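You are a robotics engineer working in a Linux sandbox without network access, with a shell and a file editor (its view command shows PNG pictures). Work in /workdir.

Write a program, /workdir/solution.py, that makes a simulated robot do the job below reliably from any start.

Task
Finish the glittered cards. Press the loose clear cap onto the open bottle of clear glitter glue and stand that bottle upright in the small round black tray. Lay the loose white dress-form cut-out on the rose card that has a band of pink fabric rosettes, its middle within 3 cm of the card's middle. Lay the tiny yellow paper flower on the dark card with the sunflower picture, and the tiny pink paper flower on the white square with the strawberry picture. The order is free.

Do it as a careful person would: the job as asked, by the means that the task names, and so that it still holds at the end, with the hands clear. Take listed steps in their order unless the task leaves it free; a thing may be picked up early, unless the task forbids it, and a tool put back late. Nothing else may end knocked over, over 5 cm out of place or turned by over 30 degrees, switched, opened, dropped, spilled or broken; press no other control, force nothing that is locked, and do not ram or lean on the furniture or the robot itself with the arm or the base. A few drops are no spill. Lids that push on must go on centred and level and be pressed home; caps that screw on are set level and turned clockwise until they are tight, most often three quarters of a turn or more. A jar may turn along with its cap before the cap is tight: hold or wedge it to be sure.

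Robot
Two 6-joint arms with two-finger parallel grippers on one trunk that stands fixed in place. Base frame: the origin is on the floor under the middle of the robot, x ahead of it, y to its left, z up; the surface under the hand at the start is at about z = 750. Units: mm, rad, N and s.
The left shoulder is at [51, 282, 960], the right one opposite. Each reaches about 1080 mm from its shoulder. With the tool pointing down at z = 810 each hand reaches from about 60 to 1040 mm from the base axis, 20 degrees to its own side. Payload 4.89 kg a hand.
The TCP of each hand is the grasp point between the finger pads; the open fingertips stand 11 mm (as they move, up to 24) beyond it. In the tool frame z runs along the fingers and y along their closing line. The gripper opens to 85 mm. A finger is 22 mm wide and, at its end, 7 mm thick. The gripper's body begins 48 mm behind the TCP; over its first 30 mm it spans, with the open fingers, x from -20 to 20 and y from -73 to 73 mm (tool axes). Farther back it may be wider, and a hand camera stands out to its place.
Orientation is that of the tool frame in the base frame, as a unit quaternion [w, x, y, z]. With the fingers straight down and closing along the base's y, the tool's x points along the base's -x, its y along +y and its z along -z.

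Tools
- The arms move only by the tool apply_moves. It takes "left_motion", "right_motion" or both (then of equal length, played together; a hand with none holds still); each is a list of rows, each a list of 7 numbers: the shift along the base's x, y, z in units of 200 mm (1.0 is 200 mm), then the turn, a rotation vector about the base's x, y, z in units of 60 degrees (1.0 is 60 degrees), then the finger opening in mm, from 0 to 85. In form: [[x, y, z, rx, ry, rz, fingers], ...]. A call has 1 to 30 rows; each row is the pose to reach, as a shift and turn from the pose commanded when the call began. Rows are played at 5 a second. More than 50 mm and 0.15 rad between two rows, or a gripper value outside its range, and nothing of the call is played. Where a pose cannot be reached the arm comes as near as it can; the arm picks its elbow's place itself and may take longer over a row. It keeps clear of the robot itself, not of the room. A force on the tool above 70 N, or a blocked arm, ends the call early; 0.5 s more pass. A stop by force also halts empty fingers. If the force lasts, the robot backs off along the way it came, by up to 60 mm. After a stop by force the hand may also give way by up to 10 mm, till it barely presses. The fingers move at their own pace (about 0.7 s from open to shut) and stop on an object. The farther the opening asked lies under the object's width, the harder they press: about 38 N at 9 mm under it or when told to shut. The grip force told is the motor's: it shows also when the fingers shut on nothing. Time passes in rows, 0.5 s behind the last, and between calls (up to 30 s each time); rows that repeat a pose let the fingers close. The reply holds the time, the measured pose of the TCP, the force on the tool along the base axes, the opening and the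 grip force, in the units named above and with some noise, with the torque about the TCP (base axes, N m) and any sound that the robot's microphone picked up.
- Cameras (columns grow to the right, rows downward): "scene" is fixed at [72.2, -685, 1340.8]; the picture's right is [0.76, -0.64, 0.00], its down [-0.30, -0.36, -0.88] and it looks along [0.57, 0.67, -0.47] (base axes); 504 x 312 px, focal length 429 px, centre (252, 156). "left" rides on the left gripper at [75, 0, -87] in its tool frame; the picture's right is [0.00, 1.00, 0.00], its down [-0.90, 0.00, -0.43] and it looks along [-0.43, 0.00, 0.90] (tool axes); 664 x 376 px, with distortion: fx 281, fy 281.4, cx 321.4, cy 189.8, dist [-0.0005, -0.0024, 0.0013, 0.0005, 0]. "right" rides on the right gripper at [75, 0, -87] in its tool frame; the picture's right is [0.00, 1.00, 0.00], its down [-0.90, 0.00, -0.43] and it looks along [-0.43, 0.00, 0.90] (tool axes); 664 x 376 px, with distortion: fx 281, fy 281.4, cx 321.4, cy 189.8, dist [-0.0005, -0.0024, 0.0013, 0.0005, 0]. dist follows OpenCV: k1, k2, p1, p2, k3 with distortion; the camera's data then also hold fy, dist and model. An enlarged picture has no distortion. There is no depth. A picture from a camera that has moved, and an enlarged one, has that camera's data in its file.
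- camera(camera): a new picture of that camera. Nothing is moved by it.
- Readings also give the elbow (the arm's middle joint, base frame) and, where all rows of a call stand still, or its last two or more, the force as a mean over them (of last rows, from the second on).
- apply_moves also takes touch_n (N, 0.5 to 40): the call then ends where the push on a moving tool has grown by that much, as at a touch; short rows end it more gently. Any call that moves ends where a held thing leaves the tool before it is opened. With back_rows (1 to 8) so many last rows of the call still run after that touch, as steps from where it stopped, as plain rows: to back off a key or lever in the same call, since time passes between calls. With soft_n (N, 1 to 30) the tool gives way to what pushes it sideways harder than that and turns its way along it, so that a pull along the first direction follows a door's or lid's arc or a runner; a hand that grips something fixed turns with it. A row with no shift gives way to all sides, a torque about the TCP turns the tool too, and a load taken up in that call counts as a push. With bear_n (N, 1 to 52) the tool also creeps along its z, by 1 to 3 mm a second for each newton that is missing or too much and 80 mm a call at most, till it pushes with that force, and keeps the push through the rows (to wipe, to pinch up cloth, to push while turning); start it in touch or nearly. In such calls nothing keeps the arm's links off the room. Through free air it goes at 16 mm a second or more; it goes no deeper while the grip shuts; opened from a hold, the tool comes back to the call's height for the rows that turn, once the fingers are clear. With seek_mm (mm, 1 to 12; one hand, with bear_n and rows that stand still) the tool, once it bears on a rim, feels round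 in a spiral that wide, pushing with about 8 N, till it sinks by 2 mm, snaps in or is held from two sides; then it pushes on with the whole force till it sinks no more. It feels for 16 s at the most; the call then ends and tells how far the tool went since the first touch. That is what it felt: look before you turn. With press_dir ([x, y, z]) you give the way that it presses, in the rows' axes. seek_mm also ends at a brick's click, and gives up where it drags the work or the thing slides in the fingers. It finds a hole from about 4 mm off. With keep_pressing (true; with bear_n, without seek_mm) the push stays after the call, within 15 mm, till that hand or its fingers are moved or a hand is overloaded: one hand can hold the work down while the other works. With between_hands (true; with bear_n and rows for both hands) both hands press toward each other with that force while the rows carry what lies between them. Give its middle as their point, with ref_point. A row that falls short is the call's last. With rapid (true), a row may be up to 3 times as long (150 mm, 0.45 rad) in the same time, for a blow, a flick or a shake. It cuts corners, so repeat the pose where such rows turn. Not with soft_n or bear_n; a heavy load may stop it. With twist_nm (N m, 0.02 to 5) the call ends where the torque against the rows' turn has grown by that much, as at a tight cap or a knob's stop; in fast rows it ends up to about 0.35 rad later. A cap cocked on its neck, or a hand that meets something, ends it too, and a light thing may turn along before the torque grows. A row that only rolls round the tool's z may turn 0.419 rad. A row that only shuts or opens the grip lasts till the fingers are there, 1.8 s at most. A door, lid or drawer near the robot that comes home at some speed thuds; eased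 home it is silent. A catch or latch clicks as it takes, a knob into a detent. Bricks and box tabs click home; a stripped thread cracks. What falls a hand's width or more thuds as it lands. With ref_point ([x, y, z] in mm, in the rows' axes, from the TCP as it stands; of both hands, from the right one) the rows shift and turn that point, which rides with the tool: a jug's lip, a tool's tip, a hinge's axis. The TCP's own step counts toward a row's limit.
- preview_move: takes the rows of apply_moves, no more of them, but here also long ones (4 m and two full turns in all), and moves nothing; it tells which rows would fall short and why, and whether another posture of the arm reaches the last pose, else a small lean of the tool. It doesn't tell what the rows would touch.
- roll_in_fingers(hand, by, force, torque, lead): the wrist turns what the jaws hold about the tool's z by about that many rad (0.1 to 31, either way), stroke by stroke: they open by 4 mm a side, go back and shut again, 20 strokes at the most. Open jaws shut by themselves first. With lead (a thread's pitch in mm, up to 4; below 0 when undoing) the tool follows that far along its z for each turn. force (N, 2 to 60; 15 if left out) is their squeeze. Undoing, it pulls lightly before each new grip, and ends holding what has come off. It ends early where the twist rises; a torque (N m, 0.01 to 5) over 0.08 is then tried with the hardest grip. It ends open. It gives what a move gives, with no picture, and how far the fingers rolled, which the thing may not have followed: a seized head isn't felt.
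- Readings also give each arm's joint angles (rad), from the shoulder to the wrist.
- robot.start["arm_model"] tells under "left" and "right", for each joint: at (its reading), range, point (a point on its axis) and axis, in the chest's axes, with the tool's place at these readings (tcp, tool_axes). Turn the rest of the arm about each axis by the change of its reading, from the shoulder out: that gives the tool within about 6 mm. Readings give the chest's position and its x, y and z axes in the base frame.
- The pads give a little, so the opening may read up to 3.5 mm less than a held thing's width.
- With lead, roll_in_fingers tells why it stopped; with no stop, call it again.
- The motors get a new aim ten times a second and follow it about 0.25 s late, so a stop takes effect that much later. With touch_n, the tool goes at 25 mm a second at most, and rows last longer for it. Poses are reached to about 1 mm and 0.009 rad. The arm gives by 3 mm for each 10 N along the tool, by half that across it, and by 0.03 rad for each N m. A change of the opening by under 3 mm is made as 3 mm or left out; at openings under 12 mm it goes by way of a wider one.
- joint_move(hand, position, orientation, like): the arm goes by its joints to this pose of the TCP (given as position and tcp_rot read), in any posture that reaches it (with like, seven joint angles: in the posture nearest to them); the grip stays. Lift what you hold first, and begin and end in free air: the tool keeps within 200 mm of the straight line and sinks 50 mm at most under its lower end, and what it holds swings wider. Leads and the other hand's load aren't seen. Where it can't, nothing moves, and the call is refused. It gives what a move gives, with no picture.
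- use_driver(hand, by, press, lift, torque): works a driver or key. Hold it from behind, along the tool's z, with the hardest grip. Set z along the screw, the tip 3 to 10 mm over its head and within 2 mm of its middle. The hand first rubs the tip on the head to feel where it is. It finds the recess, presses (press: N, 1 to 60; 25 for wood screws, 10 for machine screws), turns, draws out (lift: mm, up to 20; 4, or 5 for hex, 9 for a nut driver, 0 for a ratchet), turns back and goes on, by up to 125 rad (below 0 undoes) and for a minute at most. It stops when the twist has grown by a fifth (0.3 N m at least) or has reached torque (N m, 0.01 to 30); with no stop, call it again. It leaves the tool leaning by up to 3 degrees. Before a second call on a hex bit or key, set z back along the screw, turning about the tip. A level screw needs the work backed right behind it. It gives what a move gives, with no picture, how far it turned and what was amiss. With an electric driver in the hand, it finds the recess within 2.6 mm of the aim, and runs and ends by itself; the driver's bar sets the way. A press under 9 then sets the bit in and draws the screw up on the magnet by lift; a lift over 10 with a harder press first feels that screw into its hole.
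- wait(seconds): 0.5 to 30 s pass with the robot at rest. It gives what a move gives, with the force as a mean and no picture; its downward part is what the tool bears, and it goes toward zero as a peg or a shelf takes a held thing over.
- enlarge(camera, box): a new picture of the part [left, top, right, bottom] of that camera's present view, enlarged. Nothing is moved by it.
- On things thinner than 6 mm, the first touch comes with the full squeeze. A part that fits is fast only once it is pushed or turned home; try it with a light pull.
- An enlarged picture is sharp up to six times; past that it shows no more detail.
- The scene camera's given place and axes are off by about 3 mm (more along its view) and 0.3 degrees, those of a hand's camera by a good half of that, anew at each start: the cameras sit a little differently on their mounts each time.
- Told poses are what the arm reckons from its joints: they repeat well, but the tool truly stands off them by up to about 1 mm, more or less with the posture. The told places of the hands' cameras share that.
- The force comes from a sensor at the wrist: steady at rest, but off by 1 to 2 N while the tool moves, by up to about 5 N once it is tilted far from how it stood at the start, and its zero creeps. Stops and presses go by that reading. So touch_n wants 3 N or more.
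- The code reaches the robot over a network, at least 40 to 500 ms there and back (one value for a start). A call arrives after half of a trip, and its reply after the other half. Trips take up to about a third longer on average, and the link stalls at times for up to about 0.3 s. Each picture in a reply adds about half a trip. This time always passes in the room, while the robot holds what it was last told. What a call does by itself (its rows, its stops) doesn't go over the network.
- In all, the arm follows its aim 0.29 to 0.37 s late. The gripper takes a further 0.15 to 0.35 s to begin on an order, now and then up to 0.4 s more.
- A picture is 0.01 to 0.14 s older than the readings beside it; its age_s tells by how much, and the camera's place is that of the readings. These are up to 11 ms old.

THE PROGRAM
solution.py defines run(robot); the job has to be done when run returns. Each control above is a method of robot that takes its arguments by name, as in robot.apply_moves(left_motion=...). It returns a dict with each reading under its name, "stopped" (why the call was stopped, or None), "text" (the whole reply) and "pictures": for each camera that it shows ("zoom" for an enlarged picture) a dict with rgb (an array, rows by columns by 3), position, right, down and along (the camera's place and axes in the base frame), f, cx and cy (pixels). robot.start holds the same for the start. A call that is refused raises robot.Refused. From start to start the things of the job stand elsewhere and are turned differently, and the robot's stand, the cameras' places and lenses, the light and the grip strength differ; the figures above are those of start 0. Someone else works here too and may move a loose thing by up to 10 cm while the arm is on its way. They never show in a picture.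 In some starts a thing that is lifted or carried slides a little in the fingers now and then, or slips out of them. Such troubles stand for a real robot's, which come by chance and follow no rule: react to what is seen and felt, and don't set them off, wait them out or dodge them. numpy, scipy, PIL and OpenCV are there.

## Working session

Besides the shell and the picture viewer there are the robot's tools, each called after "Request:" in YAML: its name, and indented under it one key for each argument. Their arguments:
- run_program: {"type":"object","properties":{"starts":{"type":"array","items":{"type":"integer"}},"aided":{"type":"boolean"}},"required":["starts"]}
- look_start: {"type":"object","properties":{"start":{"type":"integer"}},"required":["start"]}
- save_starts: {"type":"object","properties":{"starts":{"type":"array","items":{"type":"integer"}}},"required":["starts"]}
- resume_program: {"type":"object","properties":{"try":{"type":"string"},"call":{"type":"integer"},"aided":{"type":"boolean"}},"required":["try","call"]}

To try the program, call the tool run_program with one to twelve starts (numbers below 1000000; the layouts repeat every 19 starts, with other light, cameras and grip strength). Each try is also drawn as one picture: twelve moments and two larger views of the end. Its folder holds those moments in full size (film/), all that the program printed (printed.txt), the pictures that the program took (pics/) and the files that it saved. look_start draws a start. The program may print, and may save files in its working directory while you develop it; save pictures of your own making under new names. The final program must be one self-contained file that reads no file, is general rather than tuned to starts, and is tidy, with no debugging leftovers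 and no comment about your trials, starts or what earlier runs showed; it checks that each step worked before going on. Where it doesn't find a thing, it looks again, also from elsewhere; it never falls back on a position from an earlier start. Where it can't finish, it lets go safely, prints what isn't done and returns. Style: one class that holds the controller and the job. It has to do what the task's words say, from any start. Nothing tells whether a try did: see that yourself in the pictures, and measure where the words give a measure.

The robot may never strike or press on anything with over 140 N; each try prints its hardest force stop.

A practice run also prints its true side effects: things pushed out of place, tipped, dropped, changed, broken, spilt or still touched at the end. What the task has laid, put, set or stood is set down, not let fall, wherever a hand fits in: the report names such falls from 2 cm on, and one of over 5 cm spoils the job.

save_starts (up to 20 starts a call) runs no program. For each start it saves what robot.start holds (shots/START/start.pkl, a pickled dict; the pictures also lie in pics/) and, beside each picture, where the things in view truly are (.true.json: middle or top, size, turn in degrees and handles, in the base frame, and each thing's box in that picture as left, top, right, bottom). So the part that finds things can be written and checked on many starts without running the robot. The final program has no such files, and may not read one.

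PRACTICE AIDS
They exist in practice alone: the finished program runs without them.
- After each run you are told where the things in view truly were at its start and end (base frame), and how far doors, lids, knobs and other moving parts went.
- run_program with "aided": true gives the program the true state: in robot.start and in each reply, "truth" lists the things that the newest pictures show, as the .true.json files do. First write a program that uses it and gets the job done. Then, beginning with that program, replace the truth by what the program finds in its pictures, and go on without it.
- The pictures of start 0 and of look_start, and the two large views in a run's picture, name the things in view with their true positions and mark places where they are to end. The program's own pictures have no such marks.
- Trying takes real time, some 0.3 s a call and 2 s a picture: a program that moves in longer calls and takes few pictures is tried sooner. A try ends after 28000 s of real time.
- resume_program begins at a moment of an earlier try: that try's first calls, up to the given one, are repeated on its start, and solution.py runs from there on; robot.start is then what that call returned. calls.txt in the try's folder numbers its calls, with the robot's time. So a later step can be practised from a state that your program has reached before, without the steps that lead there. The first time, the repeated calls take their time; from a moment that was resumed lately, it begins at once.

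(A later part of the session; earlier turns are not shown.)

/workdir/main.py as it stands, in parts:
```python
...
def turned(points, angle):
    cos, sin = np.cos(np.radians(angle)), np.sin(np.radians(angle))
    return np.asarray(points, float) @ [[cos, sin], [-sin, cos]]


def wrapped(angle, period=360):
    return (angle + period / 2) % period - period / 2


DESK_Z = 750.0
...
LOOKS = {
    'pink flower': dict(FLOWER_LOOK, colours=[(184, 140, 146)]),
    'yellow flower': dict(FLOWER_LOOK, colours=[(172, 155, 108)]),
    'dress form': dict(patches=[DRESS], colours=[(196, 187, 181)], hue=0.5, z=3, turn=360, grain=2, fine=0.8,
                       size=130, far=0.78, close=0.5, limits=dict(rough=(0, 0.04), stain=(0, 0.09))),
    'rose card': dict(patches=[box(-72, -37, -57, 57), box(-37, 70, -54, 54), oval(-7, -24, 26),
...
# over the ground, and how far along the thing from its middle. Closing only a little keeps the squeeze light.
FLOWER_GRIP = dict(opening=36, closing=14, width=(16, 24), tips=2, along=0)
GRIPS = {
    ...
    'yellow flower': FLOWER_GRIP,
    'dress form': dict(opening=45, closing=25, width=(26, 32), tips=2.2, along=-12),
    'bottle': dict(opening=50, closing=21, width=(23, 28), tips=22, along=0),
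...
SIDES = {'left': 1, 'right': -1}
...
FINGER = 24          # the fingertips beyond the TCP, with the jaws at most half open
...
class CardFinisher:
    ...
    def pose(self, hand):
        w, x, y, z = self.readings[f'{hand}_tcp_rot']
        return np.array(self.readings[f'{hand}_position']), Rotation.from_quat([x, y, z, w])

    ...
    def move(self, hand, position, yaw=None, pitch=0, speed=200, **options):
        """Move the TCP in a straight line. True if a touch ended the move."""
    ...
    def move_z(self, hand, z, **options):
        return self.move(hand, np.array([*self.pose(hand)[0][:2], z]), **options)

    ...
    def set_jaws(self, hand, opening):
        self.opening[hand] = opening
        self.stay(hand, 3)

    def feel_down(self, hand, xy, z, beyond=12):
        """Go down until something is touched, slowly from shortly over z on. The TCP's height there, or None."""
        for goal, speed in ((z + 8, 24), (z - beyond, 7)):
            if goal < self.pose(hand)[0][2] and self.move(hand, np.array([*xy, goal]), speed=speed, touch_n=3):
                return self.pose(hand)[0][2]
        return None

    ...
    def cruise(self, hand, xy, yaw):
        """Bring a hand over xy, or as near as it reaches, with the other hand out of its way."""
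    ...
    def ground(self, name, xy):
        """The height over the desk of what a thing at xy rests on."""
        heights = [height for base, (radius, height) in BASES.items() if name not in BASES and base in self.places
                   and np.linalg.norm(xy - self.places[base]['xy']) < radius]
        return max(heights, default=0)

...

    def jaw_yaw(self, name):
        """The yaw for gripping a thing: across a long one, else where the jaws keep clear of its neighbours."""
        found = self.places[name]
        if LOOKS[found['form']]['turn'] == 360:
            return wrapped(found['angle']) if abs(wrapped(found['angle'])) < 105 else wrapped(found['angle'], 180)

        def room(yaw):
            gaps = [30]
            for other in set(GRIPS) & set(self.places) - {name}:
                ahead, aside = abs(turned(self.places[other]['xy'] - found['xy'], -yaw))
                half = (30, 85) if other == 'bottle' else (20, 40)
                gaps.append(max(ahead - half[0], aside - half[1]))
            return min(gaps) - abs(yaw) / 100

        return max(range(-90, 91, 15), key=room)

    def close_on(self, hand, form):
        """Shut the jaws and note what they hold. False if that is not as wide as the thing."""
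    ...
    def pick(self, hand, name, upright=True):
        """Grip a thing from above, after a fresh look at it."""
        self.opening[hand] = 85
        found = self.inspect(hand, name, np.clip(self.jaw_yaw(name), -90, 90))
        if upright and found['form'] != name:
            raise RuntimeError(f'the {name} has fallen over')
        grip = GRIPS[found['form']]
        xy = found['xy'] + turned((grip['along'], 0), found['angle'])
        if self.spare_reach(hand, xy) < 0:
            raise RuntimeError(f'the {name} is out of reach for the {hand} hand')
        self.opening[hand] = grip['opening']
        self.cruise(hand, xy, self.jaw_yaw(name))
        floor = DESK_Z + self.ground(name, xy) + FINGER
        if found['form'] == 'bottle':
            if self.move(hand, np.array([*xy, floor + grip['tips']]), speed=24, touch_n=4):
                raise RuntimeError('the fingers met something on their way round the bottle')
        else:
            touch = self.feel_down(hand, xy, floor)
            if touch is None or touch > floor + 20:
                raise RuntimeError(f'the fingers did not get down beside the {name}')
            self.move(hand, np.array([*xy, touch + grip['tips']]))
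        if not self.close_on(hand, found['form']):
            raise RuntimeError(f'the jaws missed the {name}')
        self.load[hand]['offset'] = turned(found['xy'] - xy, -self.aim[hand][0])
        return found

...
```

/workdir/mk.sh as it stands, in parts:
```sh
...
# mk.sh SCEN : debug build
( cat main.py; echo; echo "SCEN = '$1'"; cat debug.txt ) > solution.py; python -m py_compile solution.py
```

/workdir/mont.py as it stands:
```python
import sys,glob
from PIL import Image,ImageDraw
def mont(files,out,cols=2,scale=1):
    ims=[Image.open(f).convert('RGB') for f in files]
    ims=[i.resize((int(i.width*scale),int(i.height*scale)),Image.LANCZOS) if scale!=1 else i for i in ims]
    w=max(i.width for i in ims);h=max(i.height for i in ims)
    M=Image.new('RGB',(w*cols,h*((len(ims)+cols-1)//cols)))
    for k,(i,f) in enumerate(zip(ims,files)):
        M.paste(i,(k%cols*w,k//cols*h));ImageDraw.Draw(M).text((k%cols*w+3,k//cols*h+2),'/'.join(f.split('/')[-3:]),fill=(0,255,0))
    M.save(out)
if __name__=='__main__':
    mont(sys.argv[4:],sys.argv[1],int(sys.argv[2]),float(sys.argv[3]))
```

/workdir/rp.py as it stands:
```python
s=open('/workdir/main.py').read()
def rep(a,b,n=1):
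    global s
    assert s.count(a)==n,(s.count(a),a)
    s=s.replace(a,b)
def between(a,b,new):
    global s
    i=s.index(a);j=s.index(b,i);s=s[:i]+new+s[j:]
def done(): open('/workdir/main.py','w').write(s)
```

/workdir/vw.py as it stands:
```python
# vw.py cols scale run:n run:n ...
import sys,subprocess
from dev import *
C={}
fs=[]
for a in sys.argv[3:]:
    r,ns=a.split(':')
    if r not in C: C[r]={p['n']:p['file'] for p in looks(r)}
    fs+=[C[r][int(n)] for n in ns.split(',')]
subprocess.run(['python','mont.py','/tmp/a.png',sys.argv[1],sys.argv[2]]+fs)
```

```bash
cd /workdir; for g in "3[56]" "4[45]" "\(29\|30\)"; do grep -h "touch_n.*gap $g\.[0-9] .*stopped" runs/01[018]*/log.txt runs/02[234]*/log.txt | sed 's/.*} \[[^,]*, [^,]*, \([0-9.]*\)\].*/\1/' | sort -n | uniq -c | awk '{printf "%s:%s ",$2,$1}'; echo; done; grep -c "per flower \[[^]]*\] [-0-9.]* 1[67][0-9]\|per flower \[[^]]*\] [-0-9.]* 180" runs/0[012]*/log.txt | grep -v ":0"; grep -h "flower slipped" runs/0[012]*/log.txt | wc -l; python vw.py 2 0.6 024_start29:58 024_start34:41
```

```text
770.7:1 771.1:2 772.7:1 772.8:4 772.9:3 773.0:2 773.1:1 773.2:2 773.4:3 773.5:4 773.6:3 773.8:2 774.3:1 774.7:2 775.3:1 775.5:1 775.6:1 775.7:2 775.8:3 775.9:3 776.0:6 776.1:6 776.2:3 778.2:4 778.4:1 778.6:1 780.9:1 840.2:1 840.3:2 840.4:4 840.5:7 840.6:5 840.7:1 
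771.4:2 771.5:1 771.6:5 771.7:2 771.8:4 772.2:1 772.4:2 772.6:1 780.3:1 782.9:1 783.4:1 783.6:1 
771.3:2 771.4:1 773.1:1 773.3:2 773.4:5 773.5:5 773.6:4 773.7:10 773.8:6 773.9:5 774.0:1 774.1:3 774.2:1 776.7:1 779.8:1 784.7:1 785.3:1 785.4:1 785.6:1 786.7:1 
runs/024_start29/log.txt:21
13
```

View /tmp/a.png

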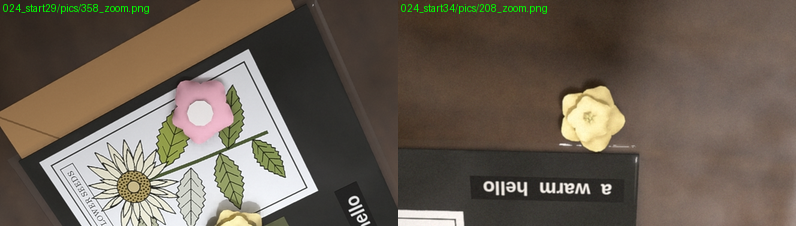

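```bash
cd /workdir; python - <<'EOF'
from rp import *
rep("FLOWER_GRIP = dict(opening=36, closing=14, width=(16, 24), tips=2, along=0)","FLOWER_GRIP = dict(opening=32, closing=15, width=(16.5, 24), tips=0, along=0)")
rep("width=(26, 32), tips=2.2, along=-12)","width=(26, 32), tips=2, along=-12)")
between("    def jaw_yaw(self, name):","        def room(yaw):",'''    def jaw_yaws(self, name):
        """Yaws for gripping a thing, the best first: across a long one, else where the jaws keep clear of others."""
        found = self.places[name]
        if LOOKS[found['form']]['turn'] == 360:
            return [wrapped(found['angle'], 360 if abs(wrapped(found['angle'])) < 105 else 180)]

''')
rep('''        return max(range(-90, 91, 15), key=room)
''','''        best = max(range(-90, 91, 15), key=room)
        return [best] + [yaw for yaw in wrapped(best + np.array([60, -60]), 180) if room(yaw) > 0]

    def lower_jaws(self, hand, name, xy):
        """Feel for the ground on both sides of a thing; if a finger lands on an edge, try the hand turned."""
        floor = DESK_Z + self.ground(name, xy) + FINGER
        touches = {}
        for yaw in self.jaw_yaws(name):
            self.cruise(hand, xy, yaw)
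            touches[yaw] = self.feel_down(hand, xy, floor) or np.inf
            if touches[yaw] < floor + 0.7:
                return
        best = min(touches, key=touches.get)
        if touches[best] > floor + 20:
            raise RuntimeError(f'the fingers did not get down beside the {name}')
        if touches[best] < touches[yaw] - 0.7:
            self.cruise(hand, xy, best)
            self.feel_down(hand, xy, floor)
''')
rep("np.clip(self.jaw_yaw(name), -90, 90))","np.clip(self.jaw_yaws(name)[0], -90, 90))")
between("        self.cruise(hand, xy, self.jaw_yaw(name))","        if not self.close_on(hand, found['form']):",'''        if found['form'] == 'bottle':
            self.cruise(hand, xy, self.jaw_yaws(name)[0])
            z = DESK_Z + self.ground(name, xy) + FINGER + grip['tips']
            if self.move(hand, np.array([*xy, z]), speed=24, touch_n=4):
                raise RuntimeError('the fingers met something on their way round the bottle')
        else:
            self.lower_jaws(hand, name, xy)
            self.move(hand, np.array([*xy, self.pose(hand)[0][2] + grip['tips']]))
''')
done()
s=open('debug.txt').read()
s=s.replace("""    def jaw_yaw(self, name):
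        return super().jaw_yaw(name) + (self""","""    def jaw_yaws(self, name):
        return np.array(super().jaw_yaws(name)) + (self""")
open('debug.txt','w').write(s)
EOF
grep -n " 57[4-9]\.[0-9] s" runs/024_start29/calls.txt
cat > exp4.txt <<'EOF'

class Exp(CardFinisher):
    def __init__(self, robot):
        self.robot=robot; self.readings=robot.start; self.aim={h:np.zeros(2) for h in SIDES}; self.opening={h:50 for h in SIDES}; self.load={h:None for h in SIDES}; self.snapped=False; self.places={}
    def true(self):
        t=[t for t in self.readings.get('truth') or [] if 'paper flower' in t['name'] and np.linalg.norm(np.array(t['centre'][:2])-self.home)<28]
        return (np.array(t[0]['centre']), t[0]['yaw'], t[0]['tilt']) if t else None
    def work(self):
        f=open('log.txt','w'); rng=np.random.default_rng(1); h='right'
        self.home=np.array([748.,-243]); c=np.array([748,-243,755]); self.opening[h]=32
        self.move(h,np.array([*c[:2],850]),90)
        for i in range(N):
            closing,tips=CONF[i%len(CONF)]
            xy=c[:2]+rng.uniform(-1.5,1.5,2); yaw=rng.uniform(60,100)
            self.move(h,np.array([*xy,788]),yaw)
            z=self.feel_down(h,xy,776)
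            self.move(h,np.array([*xy,z+tips]))
            try:
                self.set_jaws(h,closing)
                g=self.readings['right_finger_gap'],self.readings['right_grasp_force'],self.readings['right_contact_force'][2]
                self.move_z(h,z+10,speed=50)
                print(CONF[i%len(CONF)],z,g,self.readings['right_finger_gap'],self.readings['right_grasp_force'],self.true(),file=f,flush=True)
                self.move(h,np.array([*self.home,z+10]),yaw)
                self.move_z(h,z+1,speed=30)
            except RuntimeError as err:
                print(i,CONF[i%len(CONF)],'err',str(err)[-70:],file=f,flush=True)
            self.set_jaws(h,32)
            self.move_z(h,788,speed=60)
            c,a,t=self.true()
            if t<170: print('dead',c,t,file=f,flush=True); break
def run(robot): Exp(robot).work()
EOF
(cat main.py; echo "N=18; CONF=[(15,0),(15,-0.7),(15,0.7)]"; cat exp4.txt) > solution.py; python -m py_compile solution.py
```

```text
307:307 574.5 s apply_moves
308:308 576.0 s apply_moves
309:309 577.9 s apply_moves
310:310 579.3 s apply_moves
311:311 579.4 s enlarge
```

```bash
cd /workdir; ls; ls runs | tail -20; cat exp4.txt; wc -l main.py
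```

```text
__pycache__
base.txt
debug.txt
dev.py
ev1.py
ev2.py
ev3.py
ev4.py
ev5.py
ev6.py
ev7.py
ev8.py
ev9.py
exp1.txt
exp2.txt
exp3.txt
exp4.txt
f.sh
key.sh
lg.sh
main.py
main_v1.txt
mk.sh
mont.py
part1.py
pics
probe.py
rp.py
runs
shots
show.sh
slips.py
solution.py
start0
tab.py
vis.py
vw.py
017_start8
018_start12
018_start14
018_start18
018_start7
019_start18
020_start1
020_start8
021_start1
021_start11
021_start8
022_start17
022_start18
022_start8
023_start15
023_start16
024_start29
024_start32
024_start34
024_start35

class Exp(CardFinisher):
    def __init__(self, robot):
        self.robot=robot; self.readings=robot.start; self.aim={h:np.zeros(2) for h in SIDES}; self.opening={h:50 for h in SIDES}; self.load={h:None for h in SIDES}; self.snapped=False; self.places={}
    def true(self):
        t=[t for t in self.readings.get('truth') or [] if 'paper flower' in t['name'] and np.linalg.norm(np.array(t['centre'][:2])-self.home)<28]
        return (np.array(t[0]['centre']), t[0]['yaw'], t[0]['tilt']) if t else None
    def work(self):
        f=open('log.txt','w'); rng=np.random.default_rng(1); h='right'
        self.home=np.array([748.,-243]); c=np.array([748,-243,755]); self.opening[h]=32
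        self.move(h,np.array([*c[:2],850]),90)
        for i in range(N):
            closing,tips=CONF[i%len(CONF)]
            xy=c[:2]+rng.uniform(-1.5,1.5,2); yaw=rng.uniform(60,100)
            self.move(h,np.array([*xy,788]),yaw)
            z=self.feel_down(h,xy,776)
            self.move(h,np.array([*xy,z+tips]))
            try:
                self.set_jaws(h,closing)
                g=self.readings['right_finger_gap'],self.readings['right_grasp_force'],self.readings['right_contact_force'][2]
                self.move_z(h,z+10,speed=50)
                print(CONF[i%len(CONF)],z,g,self.readings['right_finger_gap'],self.readings['right_grasp_force'],self.true(),file=f,flush=True)
                self.move(h,np.array([*self.home,z+10]),yaw)
                self.move_z(h,z+1,speed=30)
            except RuntimeError as err:
                print(i,CONF[i%len(CONF)],'err',str(err)[-70:],file=f,flush=True)
            self.set_jaws(h,32)
            self.move_z(h,788,speed=60)
            c,a,t=self.true()
            if t<170: print('dead',c,t,file=f,flush=True); break
def run(robot): Exp(robot).work()
867 main.py
```

```bash
cd /workdir; sed -n 1,330p main.py
```

```text
"""Finish the glittered cards: cap the glue, stand it in the tray, and lay three trimmings on their cards.

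Lengths are in mm and places in the base frame. Angles are in degrees unless they feed a sine.
"""
import cv2
import numpy as np
from scipy.spatial.transform import Rotation


def box(u0, u1, v0, v1):
    return np.array([[u0, v0], [u1, v0], [u1, v1], [u0, v1]], float)


def oval(u, v, ru, rv=None, corners=24):
    turn = (np.arange(corners) + 0.5) * 2 * np.pi / corners
    return np.stack([u + ru * np.cos(turn), v + (rv or ru) * np.sin(turn)], 1)


def mirrored(half):
    return np.vstack([half, np.array(half)[::-1] * [1, -1]])


def turned(points, angle):
    cos, sin = np.cos(np.radians(angle)), np.sin(np.radians(angle))
    return np.asarray(points, float) @ [[cos, sin], [-sin, cos]]


def wrapped(angle, period=360):
    return (angle + period / 2) % period - period / 2


DESK_Z = 750.0
DESK_COLOUR = (70, 54, 43)

# Shapes in a thing's own frame: outlines as (along, across), round things as (height, radius).
PETALS = oval(0, 0, 1, corners=30) * (9.2 + 1.1 * np.cos((np.arange(30) + 0.5) * np.pi / 3))[:, None]
DRESS = mirrored([(-42, 10.6), (-38, 4), (-30, 2.7), (-20, 2.7), (-18.5, 13.5), (-13, 14.7), (-4, 13.3), (4, 9.8),
                  (10, 8.2), (14, 9), (20, 12), (25, 13.3), (30, 13), (31.5, 4.2), (36, 2.4), (42, 2.4)])
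BOTTLE = [(0, 11.5), (1.5, 12.6), (44, 12.6), (50, 10), (63.5, 10), (65, 9), (65, 4.5), (68, 4.4), (82, 1.2)]
CAP = [(0, 7.1), (2, 6.9), (9, 6.7), (12, 5.8), (15.5, 3), (19, 2.9), (21, 1.9)]

# How each thing looks: flat patches, or a profile with a colour for the lower and the upper half. z is the height of
# its middle over the desk, turn the angle after which it looks the same, grain and fine the cell sizes for searching
# and measuring, and size the width of a close look. far and close are the scores that count as seen, from afar and in
# a close look. hue makes its first colour stand out on any ground. limits bound its log brightness against the ground
# (contrast), the detail inside it (rough), how far its brighter parts stray from its hue (stain), and the share of
# ground that has its hue (blend).
FLOWER_LOOK = dict(patches=[PETALS], hue=1, z=3, turn=72, grain=1.2, fine=0.6, size=70, far=0.65, close=0.52,
                   limits=dict(blend=(0, 0.3)))
BOTTLE_LOOK = dict(profile=BOTTLE, colours=[(150, 150, 142), (170, 168, 166)], size=130, far=0.6, close=0.66,
                   limits=dict(contrast=(0.6, 3), stain=(0, 0.1)))
CAP_LOOK = dict(profile=CAP, colours=[(96, 87, 81)] * 2, size=65, far=0.55,
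                limits=dict(contrast=(0.3, 0.9), rough=(0, 0.12), blend=(0, 0.28)))
LOOKS = {
    'pink flower': dict(FLOWER_LOOK, colours=[(184, 140, 146)]),
    'yellow flower': dict(FLOWER_LOOK, colours=[(172, 155, 108)]),
    'dress form': dict(patches=[DRESS], colours=[(196, 187, 181)], hue=0.5, z=3, turn=360, grain=2, fine=0.8,
                       size=130, far=0.78, close=0.5, limits=dict(rough=(0, 0.04), stain=(0, 0.09))),
    'rose card': dict(patches=[box(-72, -37, -57, 57), box(-37, 70, -54, 54), oval(-7, -24, 26),
                               [(15, -54), (70, -54), (70, -2), (45, -14), (25, -30)]],
                      colours=[(223, 182, 185), (203, 193, 193), (214, 177, 173), (133, 130, 132)], hue=0.5, z=10,
                      turn=360, grain=3.5, fine=2, size=200, far=0.5, close=0.4, limits=dict(rough=(0.1, 0.5))),
    'sunflower card': dict(patches=[box(-52, 52, -56, 56), box(-30, 46, -50, 1), box(-17, 46, 4, 51)],
                           colours=[(60, 57, 53), (173, 174, 165), (103, 105, 75)], z=2, turn=360, grain=3, fine=1.2,
                           size=170, far=0.5, close=0.45, limits=dict(contrast=(-0.3, 0.8))),
    'strawberry square': dict(patches=[box(-37.5, 37.5, -39, 39), box(-34.5, 34.5, -36, 36), box(-31, 31, -32.5, 32.5),
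                                       oval(10, 6, 11, 16), oval(-8, 6, 7, 17)],
                              colours=[(195, 184, 182), (60, 59, 63), (195, 184, 180), (131, 130, 94), (150, 67, 62)],
                              z=1, turn=360, grain=2.5, fine=1, size=130, far=0.3, close=0.23, limits={}),
    'tray': dict(patches=[oval(0, 0, 47, corners=8), oval(0, 0, 41, corners=8)], colours=[(20, 19, 20), (32, 30, 31)],
                 z=12, turn=45, grain=2, fine=1.2, size=140, far=0.42, close=0.38, limits=dict(rough=(0, 0.15))),
    'bottle': dict(BOTTLE_LOOK, z=41, turn=0, grain=1.5, fine=0.3),
    'lying bottle': dict(BOTTLE_LOOK, z=12.6, turn=360, grain=2, fine=0.6),
    'cap': dict(CAP_LOOK, z=10.5, turn=0, grain=1, fine=0.25, close=0.44),
    'lying cap': dict(CAP_LOOK, z=7, turn=360, grain=1.2, fine=0.3, close=0.6),
    'held cap': dict(CAP_LOOK, z=10.5, turn=0, grain=1, fine=0.25, close=0.55, colours=[(130, 128, 126)] * 2, limits={}),
}

# How each thing is gripped: the jaws' opening and closing, the widths that count as a hold, the fingertips' height
# over the ground, and how far along the thing from its middle. Closing only a little keeps the squeeze light.
FLOWER_GRIP = dict(opening=32, closing=15, width=(16.5, 24), tips=0, along=0)
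GRIPS = {
    'pink flower': FLOWER_GRIP,
    'yellow flower': FLOWER_GRIP,
    'dress form': dict(opening=45, closing=25, width=(26, 32), tips=2, along=-12),
    'bottle': dict(opening=50, closing=21, width=(23, 28), tips=22, along=0),
    'lying bottle': dict(opening=38, closing=21, width=(23, 28), tips=4, along=-12),
    'cap': dict(opening=30, closing=3, width=(10.5, 16), tips=3, along=0),
    'lying cap': dict(opening=30, closing=3, width=(10.5, 16), tips=1, along=-5),
}

# Where each thing goes: its base, the spot in the base's own frame, and how far from the base's middle it may end.
GOALS = {
    'cap': dict(base='bottle'),
    'bottle': dict(base='tray', spot=(0, 0), within=25),
    'dress form': dict(base='rose card', spot=(8, -16), within=26),
    'yellow flower': dict(base='sunflower card', spot=(0, 0), within=30),
    'pink flower': dict(base='strawberry square', spot=(0, 0), within=22),
}
# The radius of each base and the height of its surface over the desk.
BASES = {'tray': (42, 7), 'rose card': (70, 11), 'sunflower card': (56, 2), 'strawberry square': (40, 1)}

SIDES = {'left': 1, 'right': -1}
REACH = 905          # of a hand that points down, from its arm's first axis
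CROSSING = (240, 330, 410), (195, 250, 400)  # at each x, how far past the middle a hand gets before the arms meet
CRUISE_Z = 875       # the fingertips pass over bottles, the wrist under a desk lamp
SURVEY_Z = 1020
FINGER = 24          # the fingertips beyond the TCP, with the jaws at most half open
ARM_GIVE = 0.33      # along the tool, in mm for each newton
CARRY_HEIGHT = 35    # of a load over the desk
RUN_ON = 55          # how far a carrying hand goes on after it has lost its load
NOZZLE = 82          # the open bottle's height
CAP_SEAT = 65        # the height of the seated cap's mouth over the bottle's foot
NEAREST_X = 235      # things are sought from here on, clear of the robot's own stand
TRIES = 4            # of a look or a part of a step
STEP_TRIES = 10


class CardFinisher:
    """Finds things with the hand cameras, moves them with guarded motions, and checks each result.

    A step that goes wrong raises RuntimeError; the hands are then cleared and the step begins again with a new look.
    """

    def __init__(self, robot):
        self.robot = robot
        self.readings = robot.start
        self.aim = {hand: np.zeros(2) for hand in SIDES}
        self.opening = {hand: 85 for hand in SIDES}
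        self.load = {hand: None for hand in SIDES}
        self.bias = {}
        self.mount = {}
        for hand in SIDES:
            position, rotation = self.pose(hand)
            picture = robot.start['pictures'][hand]
            axes = {key: rotation.inv().apply(picture[key]) for key in ('right', 'down', 'along')}
            self.mount[hand] = dict(picture, position=rotation.inv().apply(picture['position'] - position), **axes)
        self.places = {}
        self.doubted = []
        self.lost = set()
        self.cap_may_be_on = False
        self.snapped = False
        self.done = set()

    # ---------------------------------------------------------------- motion

    def pose(self, hand):
        w, x, y, z = self.readings[f'{hand}_tcp_rot']
        return np.array(self.readings[f'{hand}_position']), Rotation.from_quat([x, y, z, w])

    @staticmethod
    def attitude(yaw, pitch):
        """The tool's rotation: fingers down, tilted back by pitch, then turned about the vertical by yaw."""
        return Rotation.from_euler('yz', [180 + pitch, yaw], degrees=True)

    def arm_axis(self, hand):
        return np.add(self.robot.start['arm_model'][hand]['point'][0], self.robot.start['chest position'])[:2]

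    def spare_reach(self, hand, *points):
        """How far these points lie within a hand's reach."""
        return min(min(REACH - np.linalg.norm(point - self.arm_axis(hand)),
                       np.interp(point[0], *CROSSING) + SIDES[hand] * point[1]) for point in points)

    def play(self, hand, rows, **options):
        """Play rows of (shift, rotation vector). True if a touch that was asked for ended them."""
        motion = [[*map(float, shift / 200), *map(float, np.degrees(turn) / 60), self.opening[hand]]
                  for shift, turn in rows]
        start = self.pose(hand)[0][:2]
        self.readings = self.robot.apply_moves(**{f'{hand}_motion': motion}, **options)
        self.snapped |= 'snap' in self.readings['text']
        stopped = self.readings['stopped'] or ''
        if self.load[hand] and ('left the tool' in stopped or self.readings[f'{hand}_grasp_force'] < 3):
            name, self.load[hand] = self.load[hand]['name'], None
            way = self.pose(hand)[0][:2] - start
            self.places[name] = dict(self.places[name], xy=start + way * (1 - RUN_ON / max(RUN_ON, np.hypot(*way))))
            raise RuntimeError(f'the {name} slipped out of the fingers')
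        if stopped and not ('touch_n' in options and 'as was asked' in stopped):
            raise RuntimeError(f'the {hand} hand was stopped: {stopped}')
        return bool(stopped)

    def move(self, hand, position, yaw=None, pitch=0, speed=200, **options):
        """Move the TCP in a straight line. True if a touch ended the move."""
        aim = self.aim[hand] if yaw is None else np.array([yaw, pitch], float)
        while True:
            start, rotation = self.pose(hand)
            shift, swing = position - start, aim - self.aim[hand]
            count = int(max(np.linalg.norm(shift) * 5 / speed, np.linalg.norm(swing) / 5.5)) + 1
            shares = np.arange(1, min(count, 30) + 1) / count
            aims = self.aim[hand] + np.outer(shares, swing)
            rows = [(shift * share, (self.attitude(*angles) * rotation.inv()).as_rotvec())
                    for share, angles in zip(shares, aims)]
            try:
                if self.play(hand, rows, **options):
                    return True
            finally:
                fingers, _, tool_z = self.pose(hand)[1].as_matrix().T[[1, 0, 2]]
                reached = np.degrees(np.arctan2(-fingers[0], fingers[1]))
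                self.aim[hand] = np.array([reached, np.degrees(np.arcsin(-tool_z[:2] @ turned((1, 0), reached)))])
            if np.linalg.norm(start + rows[-1][0] - self.pose(hand)[0]) > 12 or abs(self.aim[hand] - aims[-1]).max() > 5:
                raise RuntimeError(f'the {hand} hand cannot reach {np.round(position)}')
            self.aim[hand] = aims[-1]
            if count <= 30:
                return False

    def move_z(self, hand, z, **options):
        return self.move(hand, np.array([*self.pose(hand)[0][:2], z]), **options)

    def stay(self, hand, rows, **options):
        self.play(hand, [(np.zeros(3), np.zeros(3))] * rows, **options)

    def set_jaws(self, hand, opening):
        self.opening[hand] = opening
        self.stay(hand, 3)

    def feel_down(self, hand, xy, z, beyond=12):
        """Go down until something is touched, slowly from shortly over z on. The TCP's height there, or None."""
        for goal, speed in ((z + 8, 24), (z - beyond, 7)):
            if goal < self.pose(hand)[0][2] and self.move(hand, np.array([*xy, goal]), speed=speed, touch_n=3):
                return self.pose(hand)[0][2]
        return None

    def park(self, hand):
        spot = np.array([280, 620 * SIDES[hand], 980])
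        position = self.pose(hand)[0]
        if np.linalg.norm(spot - position) < 20:
            return
        if position[2] < CRUISE_Z - 5:
            self.move_z(hand, CRUISE_Z)
        if position[2] < CRUISE_Z + 20:
            self.move(hand, np.array([430, position[1], CRUISE_Z]), yaw=0)
        self.move(hand, spot, yaw=0)

    def cruise(self, hand, xy, yaw):
        """Bring a hand over xy, or as near as it reaches, with the other hand out of its way."""
        self.park('left' if hand == 'right' else 'right')
        position = self.pose(hand)[0]
        if position[2] > CRUISE_Z + 20:
            self.move(hand, np.array([400, np.clip(position[1], -300, 300), CRUISE_Z]), yaw=0)
        elif position[2] < CRUISE_Z - 5:
            self.move_z(hand, CRUISE_Z, speed=100)
        out = xy - self.arm_axis(hand)
        x, y = self.arm_axis(hand) + out * min(1, REACH / np.linalg.norm(out))
        y -= SIDES[hand] * min(0, np.interp(x, *CROSSING) + SIDES[hand] * y)
        self.move(hand, np.array([x, y, CRUISE_Z]), yaw, speed=120 if self.load[hand] else 200)

    # ---------------------------------------------------------------- pictures

    @staticmethod
    def project(picture, points):
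        """Pixels of points in space. The lenses' distortion is under a pixel where things are measured."""
        rays = np.asarray(points, float) - picture['position']
        depth = np.maximum(rays @ picture['along'], 1e-3)
        return np.stack([picture['cx'] + picture['f'] * (rays @ picture['right']) / depth,
                         picture['cy'] + picture.get('fy', picture['f']) * (rays @ picture['down']) / depth], -1)

    def top_view(self, picture, corner, shape, z, step):
        """The picture mapped onto a level grid, and which cells it shows past the fingers and their load."""
        x, y = np.mgrid[:shape[0], :shape[1]] * step
        points = np.stack([x + corner[0], y + corner[1], np.full(shape, z)], -1)
        pixels = self.project(picture, points).astype(np.float32)
        rgb = picture['rgb'].astype(np.float32)
        shrink = step * picture['f'] / np.linalg.norm(points[shape[0] // 2, shape[1] // 2] - picture['position'])
        if shrink > 1.2:
            rgb = cv2.GaussianBlur(rgb, (0, 0), 0.4 * shrink)
        view = cv2.remap(rgb, pixels, None, cv2.INTER_LINEAR, borderMode=cv2.BORDER_REPLICATE)
        side = np.abs(pixels[..., 0] - picture['cx']) / picture['f']
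        down = (pixels[..., 1] - picture['cy']) / picture['f']
        gap, load = picture['gap'], picture['load']
        outer = 0.0048 * gap + np.interp(down, [0.07, 0.12, 0.28, 0.31, 0.66], [0.06, 0.12, 0.17, 0.3, 0.85])
        hidden = (down > 0.06 + 0.0006 * gap) & (side < outer) & (side > (-1 if load else 0.0039 * gap))
        if load in ('bottle', 'dress form'):
            hidden |= (side < 0.13) & (down > -0.2)
        return view, ((pixels >= 0) & (pixels < rgb.shape[1::-1])).all(-1) & ~hidden

    def behind_bottle(self, eye, points):
        """Which points on the desk the standing bottle covers, as seen from eye."""
        bottle = self.places.get('bottle')
        if not bottle or bottle['form'] != 'bottle':
            return np.zeros(points.shape[:-1], bool)
        lean = (bottle['xy'] - eye[:2]) * NOZZLE / max(eye[2] - DESK_Z - NOZZLE, 50)
        share = np.clip((points - bottle['xy']) @ lean / (lean @ lean), 0, 1)
        return np.linalg.norm(points - bottle['xy'] - share[..., None] * lean, axis=-1) < 22

    @staticmethod
    def tint(rgb):
        """Red and blue against green, which brightness leaves alone."""
        rgb = np.log(np.asarray(rgb, np.float32) + 10)
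        return rgb[..., ::2] - rgb[..., 1:2]

    def edges(self, rgb, look, blur):
        """Directions in which the picture gets brighter or nearer to the thing's hue; faint slopes count less."""
        rgb = cv2.GaussianBlur(rgb, (0, 0), blur / 2)
        light = np.log(rgb.mean(-1) + 10)
        if 'hue' in look:
            light += look['hue'] * np.exp(-((self.tint(rgb) - self.tint(look['colours'][0])) ** 2).sum(-1) / 0.02)
        light = cv2.GaussianBlur(light, (0, 0), blur)
        slope = np.stack([cv2.Sobel(light, cv2.CV_32F, 0, 1), cv2.Sobel(light, cv2.CV_32F, 1, 0)], -1) / 8
        return slope / np.sqrt((slope ** 2).sum(-1, keepdims=True) + 0.04 ** 2)

    @staticmethod
    def outline(look, angle, eye):
        """The polygons, each with its colour's index, that a thing covers in a top view taken from eye."""
        if 'patches' in look:
            return [(turned(shape, angle), index) for index, shape in enumerate(look['patches'])]
        axes = Rotation.from_euler('yz', [90, angle], degrees=True) if look['turn'] else Rotation.identity()
        middle = look['profile'][-1][0] / 2
        rings = np.array([axes.apply(np.insert(oval(0, 0, radius), 2, height - middle, 1))
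                          for height, radius in look['profile']])
        flat = eye[:2] + (rings[..., :2] - eye[:2]) * (eye[2] / (eye[2] - rings[..., 2:]))
        return [(cv2.convexHull(np.vstack(flat[index:index + 2]).astype(np.float32))[:, 0], int(height > middle))
                for index, (height, _) in enumerate(look['profile'][:-1])]

    def template(self, look, angle, eye, step):
        """The thing's expected edges, and the number of the colour that each cell has (0: the ground)."""
        shapes = self.outline(look, angle, eye)
        half = int(max(np.abs(shape).max() for shape, _ in shapes) / step) + 4
        size = 2 * half + 1
        labels = np.zeros((3 * size, 3 * size), np.uint8)
        for shape, index in shapes:
            cv2.fillPoly(labels, [np.rint((shape[:, ::-1] / step + half) * 3 + 1).astype(np.int32)], index + 1)
        paint = np.float32([DESK_COLOUR] + look['colours'])[labels]
        edges = self.edges(cv2.resize(paint, (size, size), interpolation=cv2.INTER_AREA), look, 0.5)
        edges *= (edges ** 2).sum(-1, keepdims=True)
        return edges / np.linalg.norm(edges, axis=-1).sum(), labels[1::3, 1::3]

    def likeness(self, look, patch, seen, labels):
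        """How well the colours in and round a matched outline suit the thing, from 0 to 1."""
        inside = (labels > 0).astype(np.uint8)
        depth = cv2.distanceTransform(inside, cv2.DIST_L2, 3)
        core = (depth > 0.35 * depth.max()) & seen
```

```bash
cd /workdir; sed -n 330,600p main.py
```

```text
        core = (depth > 0.35 * depth.max()) & seen
        rim = (cv2.dilate(inside, np.ones((7, 7))) > cv2.dilate(inside, np.ones((3, 3)))) & seen
        if not core.any() or not rim.any():
            return 0.0
        parts = [((labels == index + 1) & seen, colour) for index, colour in enumerate(look['colours'])]
        miss = sum(max(0, np.linalg.norm(self.tint(patch[part].mean(0)) - self.tint(colour)) - 0.04) ** 2
                   for part, colour in parts if part.sum() > 8)
        light, tint = np.log(patch.mean(-1) + 10), self.tint(patch)
        bright = core & (light >= np.median(light[core]))
        cells = np.insert(np.argwhere(core), 2, 1, axis=1)
        shading = cells @ np.linalg.lstsq(cells, light[core], rcond=None)[0]
        values = dict(contrast=light[core].mean() - np.median(light[rim]),
                      rough=np.percentile(abs(light[core] - shading), 68),
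                      stain=np.percentile(np.linalg.norm(tint[bright] - self.tint(look['colours'][0]), axis=-1), 85),
                      blend=(np.linalg.norm(tint[rim] - tint[core].mean(0), axis=-1) < 0.1).mean())
        miss += sum(max(0, low - values[key], values[key] - high) ** 2 for key, (low, high) in look['limits'].items())
        return np.exp(-miss / 0.03)

    def match(self, picture, form, xy, reach, step, angles, lift):
        """Places within reach of xy where the picture fits a form, the best first."""
        look = LOOKS[form]
        z = DESK_Z + look['z'] + lift
        cells = np.rint(2 * np.broadcast_to(reach, 2) / step).astype(int) + 1
        low = xy - (cells // 2) * step
        pad = int(0.75 * look['size'] / step)
        view, seen = self.top_view(picture, low - pad * step, tuple(cells + 2 * pad), z, step)
        if 'patches' in look:
            seen &= ~self.behind_bottle(picture['position'], low + step * (np.dstack(np.indices(seen.shape)) - pad))
        edges = self.edges(view, look, 1.0) * seen[..., None]
        tile = cells.max() if 'patches' in look else int(1100 / look['z'])
        found = []
        for first in np.array(list(np.ndindex(*-(-cells // tile)))) * tile:
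            count = np.minimum(tile, cells - first)
            eye = picture['position'] - [*(low + (first + count // 2) * step), z]
            if 'profile' in look and np.hypot(*eye[:2]) > 1.5 * eye[2]:
                continue
            for angle in angles:
                model, labels = self.template(look, angle, eye, step)
                size = len(model)
                a, b = first + pad - size // 2
                if min(a, b) < 0:
                    continue
                fits = cv2.matchTemplate(edges[a:a + count[0] + size - 1, b:b + count[1] + size - 1], model,
                                         cv2.TM_CCORR)
                peaks = np.argwhere((fits > 0.2) & (fits >= cv2.dilate(fits, np.ones((9, 9)))))
                for p, q in sorted(peaks, key=lambda peak: -fits[tuple(peak)])[:max(5, 40 // len(angles))]:
                    window = np.s_[a + p:a + p + size, b + q:b + q + size]
                    shown = max(0.6, np.linalg.norm(model, axis=-1)[seen[window]].sum())
                    score = fits[p, q] / shown * self.likeness(look, view[window], seen[window], labels)
                    found.append(dict(form=form, xy=low + (first + (p, q)) * step, angle=angle, score=score))
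        distinct = []
        for one in sorted(found, key=lambda one: -one['score']):
            if all(np.linalg.norm(one['xy'] - other['xy']) > 15 for other in distinct):
                distinct.append(one)
        return distinct

    def search(self, picture, form, xy, reach, lift=0.0):
        look = LOOKS[form]
        stride = {0: 1, 45: 11.25, 72: 18, 360: 7.5 if look['size'] > 100 else 20}[look['turn']]
        return self.match(picture, form, xy, reach, look['grain'], np.arange(0, look['turn'] or 1, stride), lift)

    def refine(self, picture, rough, lift=0.0):
        look = LOOKS[rough['form']]
        for step, reach, spread in ((look['grain'] * 0.6, 5, 3), (look['fine'], 2, 1)):
            angles = rough['angle'] + (spread * np.arange(-3, 4) if look['turn'] else np.zeros(1))
            found = self.match(picture, rough['form'], rough['xy'], reach, step, angles, lift)
            rough = found[0] if found else dict(rough, score=0.0)
        return rough

    # ---------------------------------------------------------------- finding things

    def look(self, hand, point=None, size=None):
        """A picture from a hand's camera: all of its view, or about size mm round a point."""
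        position, rotation = self.pose(hand)
        if point is None:
            picture = self.robot.camera(camera=hand)['pictures'][hand]
        else:
            camera = dict(self.mount[hand], position=position + rotation.apply(self.mount[hand]['position']),
                          **{key: rotation.apply(self.mount[hand][key]) for key in ('right', 'down', 'along')})
            frame = np.array(camera['rgb'].shape[1::-1])
            share = np.clip(size * camera['f'] / ((point - camera['position']) @ camera['along']) / frame[1], 1 / 6, 0.9)
            corner = np.clip(self.project(camera, point) - share * frame / 2, 0, (1 - share) * frame)
            window = [int(value) for value in (*corner, *(corner + share * frame))]
            picture = self.robot.enlarge(camera=hand, box=window)['pictures']['zoom']
        return dict(picture, gap=self.readings[f'{hand}_finger_gap'], load=self.load[hand] and self.load[hand]['name'])

    def ground(self, name, xy):
        """The height over the desk of what a thing at xy rests on."""
        heights = [height for base, (radius, height) in BASES.items() if name not in BASES and base in self.places
                   and np.linalg.norm(xy - self.places[base]['xy']) < radius]
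        return max(heights, default=0)

    def is_card_trimming(self, found):
        """Whether a match is only part of the rose card, which has pink blossoms and a dress form of its own."""
        if 'rose card' not in self.places or found['form'] not in ('dress form', 'pink flower', 'yellow flower'):
            return False
        card = self.places['rose card']
        along, across = turned(found['xy'] - card['xy'], -card['angle'])
        if found['form'] == 'dress form':
            return np.hypot(along - 4, across - 24) < 14 and abs(wrapped(found['angle'] - card['angle'], 180)) < 15
        return abs(along) < 75 and abs(across) < 60 and found['score'] < 0.85

    def candidates(self, picture, name, xy, reach, most, lift=0.0):
        """The best few matches of each form that a thing can have; a bottle that is to get its cap has to stand."""
        found = []
        for form in [name] if picture['load'] == 'cap' else sorted({name, f'lying {name}'} & set(LOOKS)):
            found += [one for one in self.search(picture, form, xy, reach, lift)
                      if one['xy'][0] > NEAREST_X and not self.is_card_trimming(one)][:most]
        return sorted(found, key=lambda one: -one['score'])

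    def credit(self, name, found):
        """A match's score, less where a close look has failed before, and none far from where the thing was lost."""
        misses = [place for other, place in self.doubted if other == name]
        measured = [place for place in misses if 'measured' in place]
        if measured and np.linalg.norm(found['xy'] - measured[-1]['xy']) > 350:
            return 0.0
        return found['score'] * 0.8 ** sum(np.linalg.norm(found['xy'] - place['xy']) < 25 for place in misses)

    def survey(self, name):
        """Look over the desk from several sides until a thing is found, and note whatever else is missing."""
        for hand in SIDES:
            self.park(hand)
        for near, far, aside in ((340, 560, 0), (420, 540, 90), (290, 510, -90)):
            best = {}
            for x, pitch, ahead in ((near, 0, 150), (far, -20, 270)):
                for hand, side in SIDES.items():
                    self.opening[hand] = 85
                    self.move(hand, np.array([x, aside + 230 * side, SURVEY_Z]), 0, pitch)
                    picture = self.look(hand)
                    middle = picture['position'][:2] + (ahead, 0)
                    for thing in {*GOALS, *BASES} - set(self.places) - self.done:
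                        for one in self.candidates(picture, thing, middle, (240, 400), most=10):
                            credit = self.credit(thing, one)
                            if credit > max(LOOKS[one['form']]['far'], best.get(thing, (0,))[0]):
                                best[thing] = credit, one
            self.places.update({thing: one for thing, (_, one) in best.items()})
            if name in self.places:
                return
        self.lost.add(name)
        raise RuntimeError(f'the {name} was not found')

    def place_of(self, name):
        if name not in self.places:
            self.survey(name)
        return self.places[name]['xy']

    def measure(self, hand, name, xy, held=0.0):
        """A close look for a thing that is expected at about xy: resting, or held that far over the desk."""
        lift = held or self.ground(name, xy)
        picture = self.look(hand, np.array([*xy, DESK_Z + lift + LOOKS[name]['z']]), LOOKS[name]['size'])
        if held:
            picture['load'] = None
        found = [self.refine(picture, rough, lift) for rough in self.candidates(picture, name, xy, 22, 2, lift)]
        best = max(found, key=lambda one: one['score'], default=None)
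        if best is None or best['score'] < LOOKS[best['form']]['close']:
            return None
        return dict(best, xy=best['xy'] - turned(self.bias.get(hand, (0, 0)), self.aim[hand][0]), measured=True)

    def hover(self, hand, name, xy, yaw, aside):
        """Measure a thing from close over it, following it if it lies a little way off xy."""
        for _ in range(TRIES):
            self.cruise(hand, xy + turned((20, aside), yaw), yaw)
            found = self.measure(hand, name, xy)
            if not found or np.linalg.norm(found['xy'] - xy) < 10:
                return found
            xy = found['xy']
        return None

    def guesses(self, hand, name):
        """Where a thing may be, each with a side to look from, since glare hides it from some: first where it was
        last seen, then whatever resembles it from a step back."""
        xy = self.places[name]['xy']
        yield xy, 0
        for back, aside in ((50, 0), (90, 55), (90, -55)):
            self.cruise(hand, np.array([max(xy[0] - back, 280), xy[1] + aside]), 0)
            for one in self.candidates(self.look(hand), name, xy, 150, most=2)[:3]:
                if one['score'] > 0.7 * LOOKS[name]['far']:
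                    yield one['xy'], aside
            if aside:
                yield xy, aside

    def inspect(self, hand, name, yaw=0):
        """Measure a thing closely; if it has been moved, look round for it."""
        for xy, aside in self.guesses(hand, name):
            found = self.hover(hand, name, xy, yaw, aside)
            if found:
                self.places[name] = found
                return found
        self.doubted.append((name, self.places.pop(name)))
        raise RuntimeError(f'the {name} is not where it was seen')

    def calibrate(self, hand, name):
        """Measure a thing with the hand turned two ways; the difference tells how the camera sits off its place."""
        for _ in range(TRIES):
            if hand in self.bias:
                return
            first, second = (self.inspect(hand, name, yaw)['xy'] for yaw in (-50, 50))
            bias = np.linalg.solve((turned(np.eye(2), -50) - turned(np.eye(2), 50)).T, first - second)
            if np.linalg.norm(bias) < 7:
                self.bias[hand] = bias

    def free_spot(self, hand, name):
        """Bare desk near a thing that both hands reach, with room for a tilted hand beside the standing bottle."""
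        xy = self.places[name]['xy']
        self.cruise(hand, np.array([450, np.clip(xy[1], -120, 120)]), 0)
        self.move_z(hand, SURVEY_Z)
        step, corner = 4, np.array([300, -340])
        view, seen = self.top_view(self.look(hand), corner, (90, 171), DESK_Z, step)
        points = corner + step * np.stack(np.mgrid[:90, :171], -1)
        distance = np.linalg.norm(points - xy, axis=-1)
        plain = np.linalg.norm(self.edges(view, {}, 1.0), axis=-1) < 0.8
        brown = np.linalg.norm(self.tint(cv2.GaussianBlur(view, (0, 0), 1)) - self.tint(DESK_COLOUR), axis=-1) < 0.2
        bare = seen & plain & brown | (distance < 0.45 * LOOKS[name]['size'])
        room = step * cv2.distanceTransform(bare.astype(np.uint8), cv2.DIST_L2, 5)
        cost = distance + 20 * np.maximum(0, 60 - room)
        cost += 1000 * ((abs(points[..., 0] - 470) > 90) | (abs(points[..., 1]) > 260))
        for other in set(GOALS) & set(self.places) - {name}:
            cost += 20 * np.maximum(0, 90 - np.linalg.norm(points - self.places[other]['xy'], axis=-1))
        if name != 'bottle' and 'bottle' in self.places:
            cost += 20 * np.maximum(0, 120 - abs(points[..., 1] - self.places['bottle']['xy'][1]))
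        return points[np.unravel_index(cost.argmin(), cost.shape)].astype(float)

    # ---------------------------------------------------------------- handling things

    def jaw_yaws(self, name):
        """Yaws for gripping a thing, the best first: across a long one, else where the jaws keep clear of others."""
        found = self.places[name]
        if LOOKS[found['form']]['turn'] == 360:
            return [wrapped(found['angle'], 360 if abs(wrapped(found['angle'])) < 105 else 180)]

        def room(yaw):
            gaps = [30]
            for other in set(GRIPS) & set(self.places) - {name}:
                ahead, aside = abs(turned(self.places[other]['xy'] - found['xy'], -yaw))
                half = (30, 85) if other == 'bottle' else (20, 40)
                gaps.append(max(ahead - half[0], aside - half[1]))
            return min(gaps) - abs(yaw) / 100

        best = max(range(-90, 91, 15), key=room)
        return [best] + [yaw for yaw in wrapped(best + np.array([60, -60]), 180) if room(yaw) > 0]

    def lower_jaws(self, hand, name, xy):
        """Feel for the ground on both sides of a thing; if a finger lands on an edge, try the hand turned."""
        floor = DESK_Z + self.ground(name, xy) + FINGER
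        touches = {}
        for yaw in self.jaw_yaws(name):
            self.cruise(hand, xy, yaw)
            touches[yaw] = self.feel_down(hand, xy, floor) or np.inf
            if touches[yaw] < floor + 0.7:
                return
        best = min(touches, key=touches.get)
        if touches[best] > floor + 20:
            raise RuntimeError(f'the fingers did not get down beside the {name}')
        if touches[best] < touches[yaw] - 0.7:
            self.cruise(hand, xy, best)
            self.feel_down(hand, xy, floor)

    def close_on(self, hand, form):
        """Shut the jaws and note what they hold. False if that is not as wide as the thing."""
        self.set_jaws(hand, GRIPS[form]['closing'])
        low, high = GRIPS[form]['width']
        if not low <= self.readings[f'{hand}_finger_gap'] <= high or self.readings[f'{hand}_grasp_force'] < 5:
            return False
        position = self.pose(hand)[0]
        self.load[hand] = dict(name=form.replace('lying ', ''), origin=position[:2], offset=np.zeros(2),
                               hang=position[2] - DESK_Z - self.ground(form, position[:2]))
        return True

    def pick(self, hand, name, upright=True):
        """Grip a thing from above, after a fresh look at it."""
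        self.opening[hand] = 85
```

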